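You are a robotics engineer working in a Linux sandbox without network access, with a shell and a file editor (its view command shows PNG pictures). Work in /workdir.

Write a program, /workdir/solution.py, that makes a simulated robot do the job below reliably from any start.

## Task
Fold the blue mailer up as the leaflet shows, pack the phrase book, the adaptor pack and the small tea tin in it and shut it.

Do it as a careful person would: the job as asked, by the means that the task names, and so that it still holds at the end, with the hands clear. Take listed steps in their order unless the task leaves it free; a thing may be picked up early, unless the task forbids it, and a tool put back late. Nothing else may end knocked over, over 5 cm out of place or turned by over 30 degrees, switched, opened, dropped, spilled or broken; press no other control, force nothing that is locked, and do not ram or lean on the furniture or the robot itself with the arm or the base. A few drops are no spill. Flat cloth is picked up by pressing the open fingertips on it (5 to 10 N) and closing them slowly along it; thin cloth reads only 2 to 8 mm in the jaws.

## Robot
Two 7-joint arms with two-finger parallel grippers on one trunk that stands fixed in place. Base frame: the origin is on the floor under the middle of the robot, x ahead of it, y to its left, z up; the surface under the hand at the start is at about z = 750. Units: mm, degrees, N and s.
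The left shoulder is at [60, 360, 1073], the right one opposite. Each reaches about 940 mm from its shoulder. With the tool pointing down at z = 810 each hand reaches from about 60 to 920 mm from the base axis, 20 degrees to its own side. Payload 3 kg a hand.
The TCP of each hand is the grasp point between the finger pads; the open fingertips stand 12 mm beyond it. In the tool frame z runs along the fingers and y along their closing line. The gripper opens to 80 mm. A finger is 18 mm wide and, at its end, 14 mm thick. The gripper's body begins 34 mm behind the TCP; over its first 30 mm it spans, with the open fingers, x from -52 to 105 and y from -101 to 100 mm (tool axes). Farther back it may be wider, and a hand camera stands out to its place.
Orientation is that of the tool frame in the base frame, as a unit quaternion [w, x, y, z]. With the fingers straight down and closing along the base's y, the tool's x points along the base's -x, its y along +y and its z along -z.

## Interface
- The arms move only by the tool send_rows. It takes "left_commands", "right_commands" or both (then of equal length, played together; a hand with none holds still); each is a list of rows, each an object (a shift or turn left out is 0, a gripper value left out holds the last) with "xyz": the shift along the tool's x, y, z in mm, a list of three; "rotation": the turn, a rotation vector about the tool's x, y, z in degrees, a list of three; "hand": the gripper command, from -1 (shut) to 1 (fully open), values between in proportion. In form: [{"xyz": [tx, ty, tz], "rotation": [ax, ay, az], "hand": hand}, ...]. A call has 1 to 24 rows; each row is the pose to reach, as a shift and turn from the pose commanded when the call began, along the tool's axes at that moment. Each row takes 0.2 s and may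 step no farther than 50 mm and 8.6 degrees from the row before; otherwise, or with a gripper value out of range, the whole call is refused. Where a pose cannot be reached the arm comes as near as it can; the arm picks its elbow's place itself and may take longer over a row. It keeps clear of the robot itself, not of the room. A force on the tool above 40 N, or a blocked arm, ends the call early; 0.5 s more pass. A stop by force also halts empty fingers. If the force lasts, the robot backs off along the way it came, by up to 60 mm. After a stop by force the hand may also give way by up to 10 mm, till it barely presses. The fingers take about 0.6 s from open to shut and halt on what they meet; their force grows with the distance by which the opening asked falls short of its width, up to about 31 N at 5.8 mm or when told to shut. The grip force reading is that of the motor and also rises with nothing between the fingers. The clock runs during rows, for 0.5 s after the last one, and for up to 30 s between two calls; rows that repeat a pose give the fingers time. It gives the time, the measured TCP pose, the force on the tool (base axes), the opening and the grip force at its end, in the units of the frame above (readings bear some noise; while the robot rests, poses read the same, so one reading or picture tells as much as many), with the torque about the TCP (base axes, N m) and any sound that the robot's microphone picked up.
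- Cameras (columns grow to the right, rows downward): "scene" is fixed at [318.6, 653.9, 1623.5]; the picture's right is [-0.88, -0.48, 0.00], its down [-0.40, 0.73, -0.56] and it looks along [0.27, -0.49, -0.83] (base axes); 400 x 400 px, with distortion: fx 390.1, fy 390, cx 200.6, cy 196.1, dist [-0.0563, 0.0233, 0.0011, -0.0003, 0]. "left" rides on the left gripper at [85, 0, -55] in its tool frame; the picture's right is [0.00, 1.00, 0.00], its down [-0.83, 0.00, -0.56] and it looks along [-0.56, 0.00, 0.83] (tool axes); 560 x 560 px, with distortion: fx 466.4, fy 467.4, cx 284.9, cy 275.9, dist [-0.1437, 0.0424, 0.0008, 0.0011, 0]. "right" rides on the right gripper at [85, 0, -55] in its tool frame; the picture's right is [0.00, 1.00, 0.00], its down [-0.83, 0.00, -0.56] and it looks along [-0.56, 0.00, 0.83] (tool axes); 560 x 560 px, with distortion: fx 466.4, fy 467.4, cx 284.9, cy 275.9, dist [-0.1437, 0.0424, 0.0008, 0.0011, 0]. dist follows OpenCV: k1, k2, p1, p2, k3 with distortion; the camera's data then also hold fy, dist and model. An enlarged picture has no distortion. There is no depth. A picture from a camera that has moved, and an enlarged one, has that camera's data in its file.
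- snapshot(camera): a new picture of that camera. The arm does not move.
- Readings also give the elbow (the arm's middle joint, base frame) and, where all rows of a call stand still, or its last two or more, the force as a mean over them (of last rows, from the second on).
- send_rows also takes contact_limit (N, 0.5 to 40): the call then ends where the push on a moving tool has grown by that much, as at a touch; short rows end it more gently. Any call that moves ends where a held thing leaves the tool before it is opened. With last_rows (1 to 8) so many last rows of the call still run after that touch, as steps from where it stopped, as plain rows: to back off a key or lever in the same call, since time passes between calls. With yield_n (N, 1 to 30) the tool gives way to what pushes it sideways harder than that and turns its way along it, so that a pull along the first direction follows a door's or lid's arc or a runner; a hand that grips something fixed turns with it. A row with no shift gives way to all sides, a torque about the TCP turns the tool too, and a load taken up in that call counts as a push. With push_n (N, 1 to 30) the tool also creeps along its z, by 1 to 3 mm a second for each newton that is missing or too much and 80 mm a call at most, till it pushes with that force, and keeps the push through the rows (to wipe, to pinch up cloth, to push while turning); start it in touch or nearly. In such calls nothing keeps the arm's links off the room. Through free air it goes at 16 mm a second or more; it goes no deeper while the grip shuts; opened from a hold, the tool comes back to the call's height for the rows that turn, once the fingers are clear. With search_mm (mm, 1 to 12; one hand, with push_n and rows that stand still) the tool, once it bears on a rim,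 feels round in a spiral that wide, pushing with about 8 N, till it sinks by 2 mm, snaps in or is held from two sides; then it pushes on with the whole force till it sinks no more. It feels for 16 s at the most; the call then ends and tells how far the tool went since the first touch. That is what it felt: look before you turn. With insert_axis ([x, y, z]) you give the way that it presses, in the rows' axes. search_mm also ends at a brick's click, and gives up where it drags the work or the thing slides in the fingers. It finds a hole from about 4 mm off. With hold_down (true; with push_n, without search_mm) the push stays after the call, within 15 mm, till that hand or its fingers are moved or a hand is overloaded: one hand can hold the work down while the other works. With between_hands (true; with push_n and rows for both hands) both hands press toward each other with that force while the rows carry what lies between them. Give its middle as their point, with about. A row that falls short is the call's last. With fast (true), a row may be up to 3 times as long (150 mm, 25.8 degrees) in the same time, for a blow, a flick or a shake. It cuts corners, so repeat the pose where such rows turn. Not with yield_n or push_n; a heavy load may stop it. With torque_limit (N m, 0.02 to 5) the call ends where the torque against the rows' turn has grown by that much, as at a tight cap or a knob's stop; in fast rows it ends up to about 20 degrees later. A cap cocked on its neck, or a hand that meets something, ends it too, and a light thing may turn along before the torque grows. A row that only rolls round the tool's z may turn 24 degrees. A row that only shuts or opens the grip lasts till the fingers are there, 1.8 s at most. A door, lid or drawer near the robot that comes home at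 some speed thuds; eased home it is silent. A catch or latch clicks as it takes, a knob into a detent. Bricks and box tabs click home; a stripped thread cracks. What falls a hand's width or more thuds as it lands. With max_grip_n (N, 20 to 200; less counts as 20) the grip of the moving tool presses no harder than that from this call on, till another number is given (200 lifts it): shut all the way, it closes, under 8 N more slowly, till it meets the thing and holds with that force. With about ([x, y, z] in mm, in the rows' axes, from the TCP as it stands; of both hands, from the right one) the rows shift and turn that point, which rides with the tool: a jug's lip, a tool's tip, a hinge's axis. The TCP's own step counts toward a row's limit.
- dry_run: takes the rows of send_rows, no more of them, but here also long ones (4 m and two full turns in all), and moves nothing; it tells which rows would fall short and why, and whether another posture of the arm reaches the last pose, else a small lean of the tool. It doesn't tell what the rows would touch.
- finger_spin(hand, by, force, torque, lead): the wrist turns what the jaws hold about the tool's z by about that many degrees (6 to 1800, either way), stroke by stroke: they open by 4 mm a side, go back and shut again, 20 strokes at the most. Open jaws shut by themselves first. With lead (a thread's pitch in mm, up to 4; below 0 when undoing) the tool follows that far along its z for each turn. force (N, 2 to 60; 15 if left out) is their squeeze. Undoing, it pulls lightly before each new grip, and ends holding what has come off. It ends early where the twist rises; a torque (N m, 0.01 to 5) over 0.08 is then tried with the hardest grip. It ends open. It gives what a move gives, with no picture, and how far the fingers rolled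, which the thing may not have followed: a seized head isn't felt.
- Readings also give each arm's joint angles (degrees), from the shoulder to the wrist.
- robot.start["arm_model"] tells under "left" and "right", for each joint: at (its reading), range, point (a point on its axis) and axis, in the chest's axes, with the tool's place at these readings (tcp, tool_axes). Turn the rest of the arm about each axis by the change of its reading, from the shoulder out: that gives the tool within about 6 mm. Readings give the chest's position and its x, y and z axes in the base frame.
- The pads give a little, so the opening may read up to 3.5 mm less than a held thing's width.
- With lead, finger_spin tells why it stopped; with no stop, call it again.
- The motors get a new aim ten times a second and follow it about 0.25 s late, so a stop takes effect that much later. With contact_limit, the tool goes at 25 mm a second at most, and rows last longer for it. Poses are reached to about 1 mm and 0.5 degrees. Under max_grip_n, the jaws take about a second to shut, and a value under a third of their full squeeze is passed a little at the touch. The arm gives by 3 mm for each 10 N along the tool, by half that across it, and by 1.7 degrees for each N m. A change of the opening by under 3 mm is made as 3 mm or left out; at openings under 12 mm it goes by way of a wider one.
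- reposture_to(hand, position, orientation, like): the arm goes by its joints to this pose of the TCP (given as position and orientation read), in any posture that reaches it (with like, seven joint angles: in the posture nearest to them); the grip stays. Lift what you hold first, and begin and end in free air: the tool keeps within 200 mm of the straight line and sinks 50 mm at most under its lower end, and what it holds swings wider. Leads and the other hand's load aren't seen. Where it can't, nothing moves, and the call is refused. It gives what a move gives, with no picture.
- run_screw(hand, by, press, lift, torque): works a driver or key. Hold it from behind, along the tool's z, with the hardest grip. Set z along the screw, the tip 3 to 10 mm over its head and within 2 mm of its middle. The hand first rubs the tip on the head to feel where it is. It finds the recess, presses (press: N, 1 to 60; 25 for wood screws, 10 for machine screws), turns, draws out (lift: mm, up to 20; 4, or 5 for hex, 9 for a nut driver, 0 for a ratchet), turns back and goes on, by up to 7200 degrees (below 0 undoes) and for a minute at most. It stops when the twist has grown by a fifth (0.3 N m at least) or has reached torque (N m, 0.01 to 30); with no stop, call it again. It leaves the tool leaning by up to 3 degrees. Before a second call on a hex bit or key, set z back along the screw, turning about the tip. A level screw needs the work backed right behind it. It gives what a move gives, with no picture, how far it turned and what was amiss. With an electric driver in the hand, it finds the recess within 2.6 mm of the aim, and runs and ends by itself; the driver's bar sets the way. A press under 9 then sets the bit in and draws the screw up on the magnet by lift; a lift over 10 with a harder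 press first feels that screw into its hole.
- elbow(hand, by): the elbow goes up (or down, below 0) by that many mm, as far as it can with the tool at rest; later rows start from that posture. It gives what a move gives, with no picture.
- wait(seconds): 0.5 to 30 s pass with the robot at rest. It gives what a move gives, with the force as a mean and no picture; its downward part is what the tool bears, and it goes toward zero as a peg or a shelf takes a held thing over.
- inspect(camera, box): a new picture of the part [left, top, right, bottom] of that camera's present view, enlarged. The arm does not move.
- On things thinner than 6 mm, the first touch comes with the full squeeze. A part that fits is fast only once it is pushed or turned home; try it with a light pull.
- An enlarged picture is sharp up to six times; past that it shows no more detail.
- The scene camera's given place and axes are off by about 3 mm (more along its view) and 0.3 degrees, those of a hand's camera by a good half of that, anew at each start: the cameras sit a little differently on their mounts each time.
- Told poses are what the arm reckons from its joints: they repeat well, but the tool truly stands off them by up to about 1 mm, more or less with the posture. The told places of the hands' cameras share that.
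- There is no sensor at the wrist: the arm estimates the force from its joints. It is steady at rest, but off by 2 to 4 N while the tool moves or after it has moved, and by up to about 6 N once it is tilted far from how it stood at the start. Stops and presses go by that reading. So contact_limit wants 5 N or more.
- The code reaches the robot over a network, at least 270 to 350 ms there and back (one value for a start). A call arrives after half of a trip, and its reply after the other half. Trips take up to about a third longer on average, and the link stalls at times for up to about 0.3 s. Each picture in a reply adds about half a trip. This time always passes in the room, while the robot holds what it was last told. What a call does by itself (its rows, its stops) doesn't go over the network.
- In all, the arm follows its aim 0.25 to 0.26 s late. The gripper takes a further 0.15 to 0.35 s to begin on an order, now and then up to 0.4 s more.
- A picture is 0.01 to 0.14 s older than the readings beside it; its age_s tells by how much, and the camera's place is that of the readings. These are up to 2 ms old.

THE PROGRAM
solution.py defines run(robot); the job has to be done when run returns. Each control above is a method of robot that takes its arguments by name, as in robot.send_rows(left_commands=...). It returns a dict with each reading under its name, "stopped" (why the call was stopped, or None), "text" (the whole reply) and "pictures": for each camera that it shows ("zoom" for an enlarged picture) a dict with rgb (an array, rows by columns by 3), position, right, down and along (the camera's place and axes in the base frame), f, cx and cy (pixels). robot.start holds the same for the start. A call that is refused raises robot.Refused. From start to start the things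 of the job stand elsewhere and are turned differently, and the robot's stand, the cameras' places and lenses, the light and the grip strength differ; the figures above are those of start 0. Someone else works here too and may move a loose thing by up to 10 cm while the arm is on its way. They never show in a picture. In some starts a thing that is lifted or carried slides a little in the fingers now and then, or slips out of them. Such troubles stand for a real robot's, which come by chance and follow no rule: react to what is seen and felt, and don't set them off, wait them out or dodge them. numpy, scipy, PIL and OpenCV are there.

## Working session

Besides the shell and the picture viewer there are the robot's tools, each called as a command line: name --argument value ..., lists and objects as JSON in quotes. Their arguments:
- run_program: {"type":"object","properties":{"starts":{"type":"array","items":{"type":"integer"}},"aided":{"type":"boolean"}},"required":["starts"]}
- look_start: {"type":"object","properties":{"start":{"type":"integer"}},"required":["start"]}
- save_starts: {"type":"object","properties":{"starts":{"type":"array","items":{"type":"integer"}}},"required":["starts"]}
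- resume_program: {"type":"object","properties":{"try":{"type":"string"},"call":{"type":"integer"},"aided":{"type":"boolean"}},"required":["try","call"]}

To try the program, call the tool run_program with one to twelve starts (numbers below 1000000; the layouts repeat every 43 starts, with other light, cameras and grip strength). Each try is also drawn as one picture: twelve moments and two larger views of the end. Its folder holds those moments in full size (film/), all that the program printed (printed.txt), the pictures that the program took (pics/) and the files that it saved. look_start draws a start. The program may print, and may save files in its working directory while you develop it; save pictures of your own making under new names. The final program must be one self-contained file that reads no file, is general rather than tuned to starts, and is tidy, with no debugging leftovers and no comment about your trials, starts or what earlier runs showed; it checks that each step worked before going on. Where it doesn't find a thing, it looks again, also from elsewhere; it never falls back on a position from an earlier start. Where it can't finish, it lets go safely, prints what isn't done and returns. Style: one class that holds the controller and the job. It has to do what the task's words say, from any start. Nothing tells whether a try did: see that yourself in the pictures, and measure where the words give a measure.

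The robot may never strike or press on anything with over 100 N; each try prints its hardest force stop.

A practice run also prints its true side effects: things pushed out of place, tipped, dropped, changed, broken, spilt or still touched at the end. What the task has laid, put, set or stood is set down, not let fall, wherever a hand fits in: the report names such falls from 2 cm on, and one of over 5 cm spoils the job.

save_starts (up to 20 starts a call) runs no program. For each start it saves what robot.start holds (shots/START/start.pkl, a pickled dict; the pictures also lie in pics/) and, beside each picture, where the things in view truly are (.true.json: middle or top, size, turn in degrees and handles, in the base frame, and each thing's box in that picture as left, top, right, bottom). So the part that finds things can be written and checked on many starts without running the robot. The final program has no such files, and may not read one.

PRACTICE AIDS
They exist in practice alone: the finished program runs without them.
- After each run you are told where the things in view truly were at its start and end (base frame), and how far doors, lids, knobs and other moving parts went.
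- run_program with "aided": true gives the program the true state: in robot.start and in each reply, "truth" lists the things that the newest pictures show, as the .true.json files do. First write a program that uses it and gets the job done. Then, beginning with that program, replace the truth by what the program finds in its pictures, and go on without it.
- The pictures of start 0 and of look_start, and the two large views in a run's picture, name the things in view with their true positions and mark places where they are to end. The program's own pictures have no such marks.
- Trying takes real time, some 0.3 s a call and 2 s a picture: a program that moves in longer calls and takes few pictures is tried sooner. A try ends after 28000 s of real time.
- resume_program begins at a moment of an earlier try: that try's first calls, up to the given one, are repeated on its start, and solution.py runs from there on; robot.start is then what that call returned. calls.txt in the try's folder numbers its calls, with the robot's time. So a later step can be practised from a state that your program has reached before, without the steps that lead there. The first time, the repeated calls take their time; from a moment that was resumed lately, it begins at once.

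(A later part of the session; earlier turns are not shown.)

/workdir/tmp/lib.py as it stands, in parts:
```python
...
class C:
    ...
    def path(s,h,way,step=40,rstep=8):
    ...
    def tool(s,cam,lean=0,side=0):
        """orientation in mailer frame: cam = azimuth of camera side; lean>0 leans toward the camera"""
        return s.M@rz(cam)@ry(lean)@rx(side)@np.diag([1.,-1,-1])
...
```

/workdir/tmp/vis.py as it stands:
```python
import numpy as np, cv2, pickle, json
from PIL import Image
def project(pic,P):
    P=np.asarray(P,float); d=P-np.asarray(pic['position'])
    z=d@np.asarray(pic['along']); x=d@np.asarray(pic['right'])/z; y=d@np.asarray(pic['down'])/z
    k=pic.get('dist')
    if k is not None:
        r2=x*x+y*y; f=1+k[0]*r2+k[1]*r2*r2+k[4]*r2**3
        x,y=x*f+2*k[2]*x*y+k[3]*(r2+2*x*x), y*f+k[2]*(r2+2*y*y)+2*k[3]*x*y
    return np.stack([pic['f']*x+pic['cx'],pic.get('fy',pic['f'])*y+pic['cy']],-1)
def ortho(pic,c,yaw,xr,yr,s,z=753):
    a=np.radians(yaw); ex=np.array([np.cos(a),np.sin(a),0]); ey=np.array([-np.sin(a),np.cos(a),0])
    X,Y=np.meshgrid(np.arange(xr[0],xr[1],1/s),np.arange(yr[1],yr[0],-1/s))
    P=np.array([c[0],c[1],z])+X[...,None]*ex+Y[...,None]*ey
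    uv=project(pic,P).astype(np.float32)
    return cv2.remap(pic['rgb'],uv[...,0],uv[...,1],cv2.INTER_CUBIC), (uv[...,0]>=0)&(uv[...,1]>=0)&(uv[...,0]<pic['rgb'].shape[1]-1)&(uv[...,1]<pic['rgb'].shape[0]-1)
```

resume_program --try "031_start18" --call 81 --aided true

```text
start 18: the program ran to its end; ended at 323 s after 11 calls; force stops 0; side effects: gift box is still touched; gift box front is still touched; picture: runs/032_start18/film.png
truly, at the start (base frame, mm): blue mailer middle [481.0, 73.0, 751.0], turned 8.0 degrees; phrase book middle [441.0, -316.0, 762.0], turned 159.0 degrees; blue mailer inside top [480.0, 77.0, 753.0], turned 8.0 degrees; adaptor pack middle [480.0, -229.0, 763.0], turned 152.0 degrees; small tea tin middle [514.0, -154.0, 762.0], turned 156.0 degrees; gift tray middle [473.0, -245.0, 754.0], turned 156.0 degrees; blue mailer right back ear middle [583.0, 173.0, 751.0], turned to 0.0 degrees (shut 90.0, open 0.0); blue mailer back wall middle [469.0, 158.0, 751.0], turned to -0.0 degrees (shut 90.0, open 0.0); blue mailer right outer wall middle [602.0, 90.0, 751.0], turned to -0.0 degrees (shut 90.0, open 0.0); blue mailer right lid wing middle [559.0, 256.0, 751.0], turned to 0.0 degrees (shut 90.0, open 0.0); blue mailer right wall top middle [634.0, 95.0, 751.0], turned to 0.0 degrees (shut 90.0, open 0.0); blue mailer lid middle [457.0, 241.0, 751.0], turned to -0.0 degrees (shut 90.0, open 0.0); blue mailer right inner wall middle [666.0, 100.0, 751.0], turned to 0.0 degrees (shut 90.0, open 0.0); blue mailer right front ear middle [607.0, 6.0, 751.0], turned to -0.0 degrees (shut 90.0, open 0.0); blue mailer front wall middle [493.0, -12.0, 751.0], turned to 0.0 degrees (shut 90.0, open 0.0);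 leaflet middle [818.0, 230.0, 883.0], turned -90.0 degrees
truly, at the end (base frame, mm): blue mailer middle [444.0, 197.0, 751.0], turned -1.0 degrees; phrase book middle [441.0, -316.0, 762.0], turned 159.0 degrees; blue mailer inside top [444.0, 201.0, 753.0], turned -1.0 degrees; blue mailer front wall middle [443.0, 162.0, 771.0], turned to 138.3 degrees (shut 90.0, open 0.0); blue mailer back wall middle [445.0, 283.0, 752.0], turned to 0.0 degrees (shut 90.0, open 0.0); blue mailer left front ear middle [328.0, 161.0, 772.0], turned to -8.0 degrees (shut 90.0, open 0.0); blue mailer left outer wall middle [321.0, 199.0, 752.0], turned to 0.5 degrees (shut 90.0, open 0.0); blue mailer lid middle [447.0, 367.0, 752.0], turned to 0.0 degrees (shut 90.0, open 0.0); blue mailer left lid wing middle [343.0, 369.0, 752.0], turned to 0.2 degrees (shut 90.0, open 0.0); blue mailer right back ear middle [560.0, 279.0, 752.0], turned to 0.2 degrees (shut 90.0, open 0.0); blue mailer right lid wing middle [550.0, 366.0, 752.0], turned to 0.1 degrees (shut 90.0, open 0.0); blue mailer tuck flap middle [448.0, 447.0, 752.0], turned to -0.0 degrees (shut 90.0, open 0.0); blue mailer right inner wall middle [630.0, 194.0, 752.0], turned to -0.0 degrees (shut 90.0, open 0.0); leaflet middle [818.0, 230.0, 883.0], turned -90.0 degrees; gift tray middle [473.0, -245.0, 754.0], turned 156.0 degrees
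truly, parts that move: blue mailer right back ear turns from 90 (shut) to 0 (open) degrees: 0 at the start, 0 to 0.2 on the way, 0.2 at the end; blue mailer back wall turns from 90 (shut) to 0 (open) degrees: -0 at the start, -0 to 2.2 on the way, 0 at the end; blue mailer right outer wall turns from 90 (shut) to 0 (open) degrees: -0 at the start, -0 to 0.4 on the way, 0.4 at the end; blue mailer right lid wing turns from 90 (shut) to 0 (open) degrees: 0 at the start, 0 to 0.1 on the way, 0.1 at the end; blue mailer right wall top turns from 90 (shut) to 0 (open) degrees: 0 at the start, 0 to 0 on the way, -0 at the end; blue mailer lid turns from 90 (shut) to 0 (open) degrees: -0 at the start, -0 to -0 on the way, 0 at the end; blue mailer right inner wall turns from 90 (shut) to 0 (open) degrees: 0 at the start, 0 to 0 on the way, -0 at the end; blue mailer right front ear turns from 90 (shut) to 0 (open) degrees: -0 at the start, -8 to -0 on the way, -8 at the end
hold l e 1,0,7 r 0,-0,-0 F -5,-3,22 w0.0 g23 | 0,0,2 0 0 fw=69
over135 r e -1,-2,2 r -0,0,0 F 3,-10,0 w0.3 g0 oF -4,-1,22 | 0,1,4 0 2 bw=2 fw=136 lfe=-2 rfe=-2
wait r e -1,-2,2 r -0,0,0 F 3,-8,0 w0.3 g0 oF -4,-1,21 | 0,1,4 0 2 bw=2 fw=136 lfe=-4 rfe=-4
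rel r e -1,0,0 r 0,0,-0 F 0,-1,-1 w0.5 g0 oF -4,-0,22 | 0,1,2 0 0 fw=81
STOP stopped in row 16 (right hand): the force on the tool changed by as much as was asked; the commanded
stop r e 0,0,0 r 0,0,0 F 1,-5,5 w0.3 g0 oF 0,2,6 | 2,5,1 -1 0 fw=138 lfe=-8 rfe=-8
```

```bash
cd /workdir
cat > tmp/geo.py <<'EOF'
import numpy as np, cv2
from scipy.spatial.transform import Rotation as Rot
T=2.9
def mir(P): return [(-x,y) for x,y in P][::-1]
def sym(P): return P+mir(P)
# name: parent, hinge point, hinge axis, outline (flat coordinates)
PAN={'floor':(None,None,None,sym([(93,-56.5),(93,56.5)])),
 'fw':('floor',(0,-56.5),(-1,0),sym([(90,-113.5),(90,-56.5)])),
 'bw':('floor',(0,56.5),(1,0),sym([(90,56.5),(90,115.5)])),
 'l':('bw',(0,115.5),(1,0),sym([(83,115.5),(83,225)])),
 'tf':('l',(0,225),(1,0),sym([(77.5,225),(77.5,262),(74,271),(62,278)]))}
for s,n in ((1,'r'),(-1,'l')):
    m=lambda P:[(s*x,y) for x,y in P]
    ax=(0,-s)
    PAN[n+'fe']=('fw',(s*90,0),ax,m([(90,-59),(135,-59),(142.5,-66),(142.5,-104),(135,-111),(90,-111)]))
    PAN[n+'be']=('bw',(s*90,0),ax,m([(90,59),(135,59),(142.5,66),(142.5,104),(135,111),(90,111)]))
    PAN[n+'ow']=('floor',(s*93,0),ax,m([(93,-56.5),(152,-56.5),(152,56.5),(93,56.5)]))
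    PAN[n+'wt']=(n+'ow',(s*152,0),ax,m([(152,-56.5),(159,-54),(159,54),(152,56.5)]))
    PAN[n+'iw']=(n+'wt',(s*159,0),ax,m([(159,-54),(215,-51),(215,51),(159,54)]))
    PAN[n+'lw']=('l',(s*82,0),ax,m([(82,120),(105,127),(122,140),(131.5,160),(131.5,201),(82,219)]))
def frames(q):
    F={'floor':(np.eye(3),np.zeros(3))}
    for n,(par,hp,ax,_) in PAN.items():
        if par is None: continue
        r=Rot.from_rotvec(np.radians(q.get(n,0))*np.array([*ax,0.])).as_matrix(); h=np.array([*hp,T/2])
        R,t=F[par]; F[n]=(R@r,R@(h-r@h)+t)
    return F
def polys(q):
    F=frames(q)
    return {n:np.c_[np.array(PAN[n][3],float),np.full(len(PAN[n][3]),T/2)]@F[n][0].T+F[n][1] for n in PAN}
EOF
python3 - <<'EOF'
import sys,pickle; sys.path.insert(0,'tmp')
from vis import *; from geo import *
pic=pickle.load(open('runs/025_start19/o1.pkl','rb'))
s=3.6
o,m=ortho(pic,(539,175),-90,(-30,230),(-125,290),s)
o=np.ascontiguousarray(np.clip(o*1.5,0,255).astype(np.uint8))
for n,P in polys({}).items():
    cv2.polylines(o,[np.int32(np.c_[(P[:,0]+30)*s,(290-P[:,1])*s]*8)],True,(255,255,0),1,cv2.LINE_AA,3)
Image.fromarray(np.rot90(o)).save('tmp/o.png')
EOF
```

```text
(no output)
```

View /workdir/tmp/o.png

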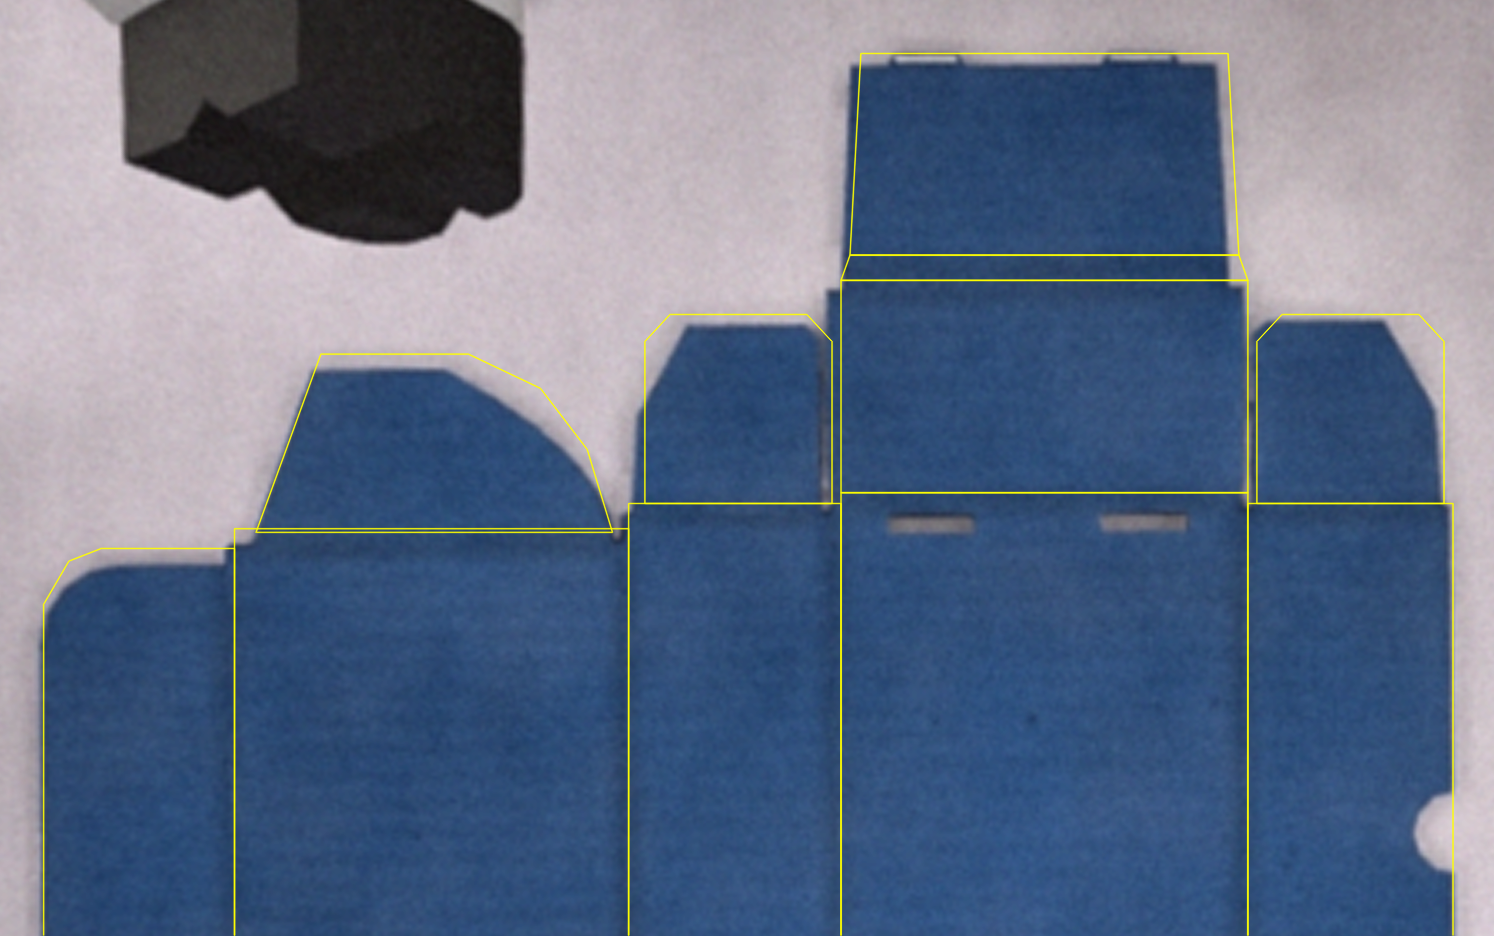

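```bash
cd /workdir; ls; cat tmp/lib.py; cat tmp/geo.py
```

```text
pics
runs
shots
solution.py
start0
tmp
import numpy as np, pickle
from scipy.spatial.transform import Rotation as Rot
from PIL import Image

def quat(q): return Rot.from_quat([q[1],q[2],q[3],q[0]]).as_matrix()
DOWN=np.diag([-1.,1,-1])
def rz(a): return Rot.from_euler('z',a,degrees=True).as_matrix()
def ry(a): return Rot.from_euler('y',a,degrees=True).as_matrix()
def rx(a): return Rot.from_euler('x',a,degrees=True).as_matrix()
def rv(R): return Rot.from_matrix(R).as_rotvec(degrees=True)
def vr(v): return Rot.from_rotvec(v,degrees=True).as_matrix()
A=lambda *a: np.array(a,float)
sin=lambda a: np.sin(np.radians(a))
cos=lambda a: np.cos(np.radians(a))
class C:
    def __init__(s,robot):
        s.r=robot; s.last=robot.start; s.T={}
        s.P={}; s.sync('left'); s.sync('right'); s.n=0; s.only=None
        s.truth(robot.start)
    def sync(s,h):
        s.P[h]=(np.array(s.last[h+'_position']),quat(s.last[h+'_orientation']),s.last[h+'_width'])
    def truth(s,r=None):
        for t in (r or s.last).get('truth') or []: s.T[t['name'].replace('blue mailer ','')]=t
        if 'blue mailer' in s.T:
            m=s.T['blue mailer']; s.o=A(m['centre'][0],m['centre'][1],750); s.M=rz(m['yaw'])
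    def path(s,h,way,step=40,rstep=8):
        p0,R0,w0=s.P[h]; out=[]
        sg=1 if h=='left' else -1
        def az(p,R):
            v=np.cross(R[:,2],A(0,0,-1)); n=np.linalg.norm(v)
            x=vr(v/max(n,1e-9)*np.degrees(np.arctan2(n,-R[2,2])))@R[:,0]
            cut=np.degrees(np.arctan2(p[1]-sg*360,p[0]-60))-sg*45
            return (np.degrees(np.arctan2(x[1],x[0]))-cut)%360+cut
        a0,a1=az(p0,R0),az(*way[0][:2])
        if abs(a1-a0)>150:
            way=[(p0+(np.array(way[0][0])-p0)*f,rz(a0+(a1-a0)*f-180)@DOWN) for f in (1/3,2/3)]+list(way)
        for q in way:
            p,R=np.array(q[0],float),q[1]; w=q[2] if len(q)>2 and q[2] is not None else None; v=rv(R0.T@R)
            n=int(max(1,np.ceil(np.linalg.norm(p-p0)/step),np.ceil(np.linalg.norm(v)/rstep)))
            out+=[(p0+(p-p0)*i/n,R0@vr(v*i/n),None if w is None else w0+(w-w0)*i/n) for i in range(1,n+1)]
            p0,R0,w0=p,R,w0 if w is None else w
        return out
    def go(s,h,*way,w=None,step=40,rstep=8,tag='',soft=False,**kw):
        poses=s.path(h,way,step,rstep)
        while poses:
            ch,poses=poses[:24],poses[24:]
            pa,Ra,wa=s.P[h]; rows=[]
            for q,Q,v in ch:
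                r=dict(xyz=list(Ra.T@(q-pa)),rotation=list(rv(Ra.T@Q)))
                v=w if w is not None else v
                if v is not None: r['hand']=float(np.clip(v/40-1,-1,1)); wa=v
                rows.append(r)
            s.last=s.r.send_rows(**{h+'_commands':rows},**kw)
            s.P[h]=(ch[-1][0],ch[-1][1],wa)
            if s.last['stopped']:
                print('STOP',s.last['stopped'][:100]); s.sync(h)
                if not soft: s.rep(h,'stop'); raise SystemExit
                break
            if 'short by' in s.last['text'] or 'out of reach' in s.last['text']: s.sync(h); s.rep(h,'SHORT'); raise SystemExit
        if tag or s.last['stopped'] or 'short' in s.last['text']: s.rep(h,tag)
        return s.last
    def grip(s,h,w,tag='',n=1,**kw):
        return s.go(h,*[s.P[h][:2]]*n,w=w,tag=tag,**kw)
    def rep(s,h,tag=''):
        L=s.last; f=lambda v:','.join('%.1f'%x for x in v); g=lambda v:','.join('%.0f'%x for x in v)
        o='right' if h=='left' else 'left'
        p=np.array(L[h+'_position']); R=quat(L[h+'_orientation'])
        e=p-s.P[h][0]
        T={t['name'].replace('blue mailer ',''):t for t in L.get('truth') or []}
        m=T.get('blue mailer'); oF=s.M.T@np.array(L[o+'_wrist_force'])
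        print(f"{tag} {h[0]}",'e',g(s.M.T@e),'r',g(s.M.T@rv(R@s.P[h][1].T)),'F',g(s.M.T@np.array(L[h+'_wrist_force'])),'w%.1f g%.0f'%(L[h+'_width'],L[h+'_grasp_force']),*(('oF',g(oF)) if np.linalg.norm(oF)>3 else ()),*[l[:150] for l in L['text'].split('\n') if 'sound' in l or 'short' in l or 'heard' in l],
          '|',*((g(s.M.T@(np.array(m['centre'])-s.o)),'%.0f'%m['yaw'],m['tilt']) if m else ()),' '.join(f"{''.join(w[0] for w in k.split())}={t['now']:.0f}" for k,t in sorted(T.items()) if abs(t.get('now',0))>1.5 and (s.only is None or ''.join(w[0] for w in k.split()) in s.only)))
    def press(s,h,n,rows=3,hold=True):
        s.last=s.r.send_rows(**{h+'_commands':[{}]*rows},push_n=n,hold_down=hold); s.sync(h); s.rep(h,'press')
    def wait(s,h,t=.5,tag='wait'):
        s.last=s.r.wait(seconds=t); s.rep(h,tag)
    def keep(s,name,pic):
        Image.fromarray(pic['rgb']).save(name+'.png'); pickle.dump(pic,open(name+'.pkl','wb'))
    def snap(s,cam,name=None):
        r=s.r.snapshot(camera=cam); s.truth(r); s.last=r
        if name: s.keep(name,r['pictures'][cam])
        return r
    def over(s,h,name=None,y=40):
        R=s.tool(-90)@ry(-34).T
        R=ry(34)@DOWN
        s.go(h,(s.W(0,y,340)+A(20,0,0),R),w=80)
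        r=s.snap(h,name); print('seen',len(r['truth']))
    def pt(s,h,pt):
        L=s.last; m=[t for t in L['truth'] if t['name']=='blue mailer'][0]
        return np.round(rz(m['yaw']).T@(np.array(L[h+'_position'])+quat(L[h+'_orientation'])@A(*pt)-A(m['centre'][0],m['centre'][1],750)),1)
    def W(s,x,y,z): return s.o+s.M@A(x,y,z)
    def tool(s,cam,lean=0,side=0):
        """orientation in mailer frame: cam = azimuth of camera side; lean>0 leans toward the camera"""
        return s.M@rz(cam)@ry(lean)@rx(side)@np.diag([1.,-1,-1])
    def at(s,x,y,z,R,pt=(0,0,12),w=None):
        return (s.W(x,y,z)-R@A(*pt),R,w)
    def ang(s,n):
        for t in s.last.get('truth') or []:
            if t['name']=='blue mailer '+n: return t['now']
    def drag(s,h,X,Y,yaw,N=7,cam=90,y=20,lean=15):
        s.truth(); T=lambda: s.tool(cam,lean); z=2.5+8*sin(lean)
        s.go(h,s.at(0,y,60,T()),s.at(0,y,16,T()),w=80); s.go(h,s.at(0,y,z-N/2.1,T()),step=4,tag='dragpress')
        o0=s.o.copy(); y0=np.degrees(np.arctan2(s.M[1,0],s.M[0,0])); way=[]
        n=int(max(np.linalg.norm(A(X,Y,750)-o0)/10,abs(yaw-y0)/4))+1
        for f in np.linspace(0,1,n+1)[1:]:
            s.o=o0+(A(X,Y,750)-o0)*f; s.M=rz(y0+(yaw-y0)*f); way.append(s.at(0,y,z-N/2.1,T()))
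        s.go(h,*way,tag='drag'); s.go(h,s.at(0,y,30,T()),tag='dragged'); s.truth()
    def free(s,h,d=(0,0,40)):
        p,R,w=s.P[h]; s.go(h,(p+s.M@A(*d),R)); s.sync(h)
import numpy as np, cv2
from scipy.spatial.transform import Rotation as Rot
T=2.9
def mir(P): return [(-x,y) for x,y in P][::-1]
def sym(P): return P+mir(P)
# name: parent, hinge point, hinge axis, outline (flat coordinates)
PAN={'floor':(None,None,None,sym([(93,-56.5),(93,56.5)])),
 'fw':('floor',(0,-56.5),(-1,0),sym([(90,-113.5),(90,-56.5)])),
 'bw':('floor',(0,56.5),(1,0),sym([(90,56.5),(90,115.5)])),
 'l':('bw',(0,115.5),(1,0),sym([(83,115.5),(83,225)])),
 'tf':('l',(0,225),(1,0),sym([(77.5,225),(77.5,262),(74,271),(62,278)]))}
for s,n in ((1,'r'),(-1,'l')):
    m=lambda P:[(s*x,y) for x,y in P]
    ax=(0,-s)
    PAN[n+'fe']=('fw',(s*90,0),ax,m([(90,-59),(135,-59),(142.5,-66),(142.5,-104),(135,-111),(90,-111)]))
    PAN[n+'be']=('bw',(s*90,0),ax,m([(90,59),(135,59),(142.5,66),(142.5,104),(135,111),(90,111)]))
    PAN[n+'ow']=('floor',(s*93,0),ax,m([(93,-56.5),(152,-56.5),(152,56.5),(93,56.5)]))
    PAN[n+'wt']=(n+'ow',(s*152,0),ax,m([(152,-56.5),(159,-54),(159,54),(152,56.5)]))
    PAN[n+'iw']=(n+'wt',(s*159,0),ax,m([(159,-54),(215,-51),(215,51),(159,54)]))
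    PAN[n+'lw']=('l',(s*82,0),ax,m([(82,120),(105,127),(122,140),(131.5,160),(131.5,201),(82,219)]))
def frames(q):
    F={'floor':(np.eye(3),np.zeros(3))}
    for n,(par,hp,ax,_) in PAN.items():
        if par is None: continue
        r=Rot.from_rotvec(np.radians(q.get(n,0))*np.array([*ax,0.])).as_matrix(); h=np.array([*hp,T/2])
        R,t=F[par]; F[n]=(R@r,R@(h-r@h)+t)
    return F
def polys(q):
    F=frames(q)
    return {n:np.c_[np.array(PAN[n][3],float),np.full(len(PAN[n][3]),T/2)]@F[n][0].T+F[n][1] for n in PAN}
```

View /workdir/start0/pics/000_scene.png

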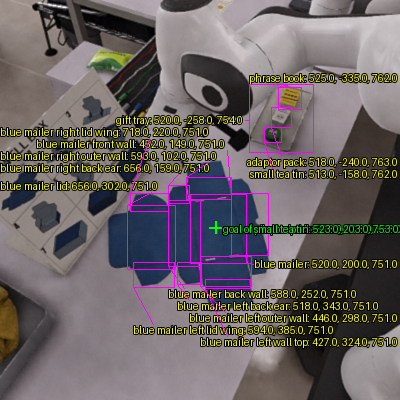

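```bash
cd /workdir; cat tmp/e.py; python3 -c "
import json
for t in json.load(open('shots/18/pics/000_scene.true.json')) if isinstance(json.load(open('shots/18/pics/000_scene.true.json')),list) else json.load(open('shots/18/pics/000_scene.true.json')).items(): print(t)
"; ls runs; ls tmp; ls pics
```

```text
def run(robot):
    c=C(robot); h='right'; g='left'
    c.free(h,(0,-10,40)); c.go(h,c.at(0,-200,150,c.tool(-90,15)),w=0)
    Rh=c.tool(90,22,10); hx=-30
    c.go(g,c.at(hx,45,80,Rh),c.at(hx,45,20,Rh),w=0); c.go(g,c.at(hx,45,9,Rh),step=6)
    c.go(g,c.at(hx,45,7-7,Rh),step=3,tag='hold')
    X=-25
    for top in (135,150,165):
        c.truth(); a=c.ang('front wall'); R=c.tool(-90,22,10)
        def over(a,r=44,off=1.5):
            return c.at(X,-56.5-r*cos(a)-off*sin(a),1.4+r*sin(a)-off*cos(a),R,(np.interp(a,(110,160),(-9,-2)),0,12))
        c.go(h,c.at(X,-120,90,R),over(a,44,25))
        c.go(h,*[over(b) for b in np.linspace(a,top,14)],step=8,tag='over%d'%top,contact_limit=20)
        c.wait(h,8)
        c.go(h,*[over(b) for b in np.linspace(top,top-80,10)],c.at(X,-120,90,R),tag='rel')
('time_s', 0.0)
('things', [{'name': 'blue mailer', 'centre': [481.0, 73.0, 751.0], 'size': [186.0, 113.0, 3.0], 'yaw': 8.0, 'tilt': 0, 'foot_top_z': [750.0, 753.0], 'box': [187, 171, 267, 228]}, {'name': 'phrase book', 'centre': [441.0, -316.0, 762.0], 'size': [52.0, 78.0, 16.0], 'yaw': 159.0, 'tilt': 0, 'foot_top_z': [754.0, 770.0], 'box': [286, 105, 316, 128]}, {'name': 'blue mailer inside', 'top': [480.0, 77.0, 753.0], 'size': [142.0, 86.0], 'yaw': 8.0}, {'name': 'adaptor pack', 'centre': [480.0, -229.0, 763.0], 'size': [40.0, 62.0, 18.0], 'yaw': 152.0, 'tilt': 0, 'foot_top_z': [754.0, 772.0], 'box': [265, 118, 290, 137]}, {'name': 'small tea tin', 'centre': [514.0, -154.0, 762.0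], 'size': [48.0, 48.0, 17.0], 'yaw': 156.0, 'tilt': 0, 'foot_top_z': [754.0, 771.0], 'box': [248, 131, 265, 146]}, {'name': 'gift tray', 'centre': [473.0, -245.0, 754.0], 'size': [130.0, 280.0, 9.0], 'yaw': 156.0, 'tilt': 0, 'foot_top_z': [750.0, 759.0], 'box': [234, 99, 328, 159]}, {'name': 'blue mailer right back ear', 'centre': [583.0, 173.0, 751.0], 'handles': [[602.0, 172.0, 751.0]], 'moves': 'turns', 'axis': [0.14, -0.99, 0.0], 'pivot': [558.0, 171.0, 751.0], 'now': 0.0, 'shut_open': [90.0, 0.0], 'box': [164, 198, 188, 219]}, {'name': 'blue mailer back wall', 'centre': [469.0, 158.0, 751.0], 'moves': 'turns', 'axis': [0.99, 0.14, 0.0], 'pivot': [473.0, 129.0, 751.0], 'now': -0.0, 'shut_open': [90.0, 0.0], 'box': [179, 203, 251, 245]}, {'name': 'blue mailer right outer wall', 'centre': [602.0, 90.0, 751.0], 'moves': 'turns', 'axis': [0.14, -0.99, 0.0], 'pivot': [573.0, 86.0, 751.0], 'now': -0.0, 'shut_open': [90.0, 0.0], 'box': [168, 166, 204, 203]}, {'name': 'blue mailer right lid wing', 'centre': [559.0, 256.0, 751.0], 'handles': [[577.0, 271.0, 751.0]], 'moves': 'turns', 'axis': [0.14, -0.99, 0.0], 'pivot': [538.0, 251.0, 751.0], 'now': 0.0, 'shut_open': [90.0, 0.0], 'box': [149, 221, 181, 254]}, {'name': 'blue mailer right wall top', 'centre': [634.0, 95.0, 751.0], 'moves': 'turns', 'axis': [0.14, -0.99, 0.0], 'pivot': [631.0, 95.0, 751.0], 'now': 0.0, 'shut_open': [90.0, 0.0], 'box': [167, 166, 185, 194]}, {'name': 'blue mailer lid', 'centre': [457.0, 241.0, 751.0], 'moves': 'turns', 'axis': [0.99, 0.14, 0.0], 'pivot': [465.0, 186.0, 751.0], 'now': -0.0, 'shut_open': [90.0, 0.0], 'box': [162, 221, 240, 282]}, {'name': 'blue mailer right inner wall', 'centre': [666.0, 100.0, 751.0], 'handles': [[686.0, 103.0, 751.0]], 'moves': 'turns', 'axis': [0.14, -0.99, 0.0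], 'pivot': [637.0, 96.0, 751.0], 'now': 0.0, 'shut_open': [90.0, 0.0], 'box': [149, 160, 183, 194]}, {'name': 'blue mailer right front ear', 'centre': [607.0, 6.0, 751.0], 'handles': [[626.0, 13.0, 751.0]], 'moves': 'turns', 'axis': [0.14, -0.99, 0.0], 'pivot': [582.0, 0.0, 751.0], 'now': -0.0, 'shut_open': [90.0, 0.0], 'box': [190, 156, 212, 171]}, {'name': 'blue mailer front wall', 'centre': [493.0, -12.0, 751.0], 'moves': 'turns', 'axis': [-0.99, -0.14, 0.0], 'pivot': [489.0, 17.0, 751.0], 'now': 0.0, 'shut_open': [90.0, 0.0], 'box': [206, 158, 273, 194]}, {'name': 'leaflet', 'centre': [818.0, 230.0, 883.0], 'size': [420.0, 193.0, 265.0], 'yaw': -90.0, 'tilt': 0, 'foot_top_z': [750.0, 1015.0], 'box': [-7, 57, 167, 259]}])
003_start19
004_start19
005_start19
006_start19
007_start19
008_start19
009_start27
010_start27
011_start27
012_start27
013_start27
014_start27
015_start27
016_start27
017_start27
018_start27
019_start27
020_start27
021_start27
022_start18
023_start18
024_start18
025_start19
026_start18
027_start18
028_start18
029_start18
030_start18
031_start18
032_start18
e.py
geo.py
kin.py
lay.py
lib.py
m.png
mos.py
o.png
vis.py
```

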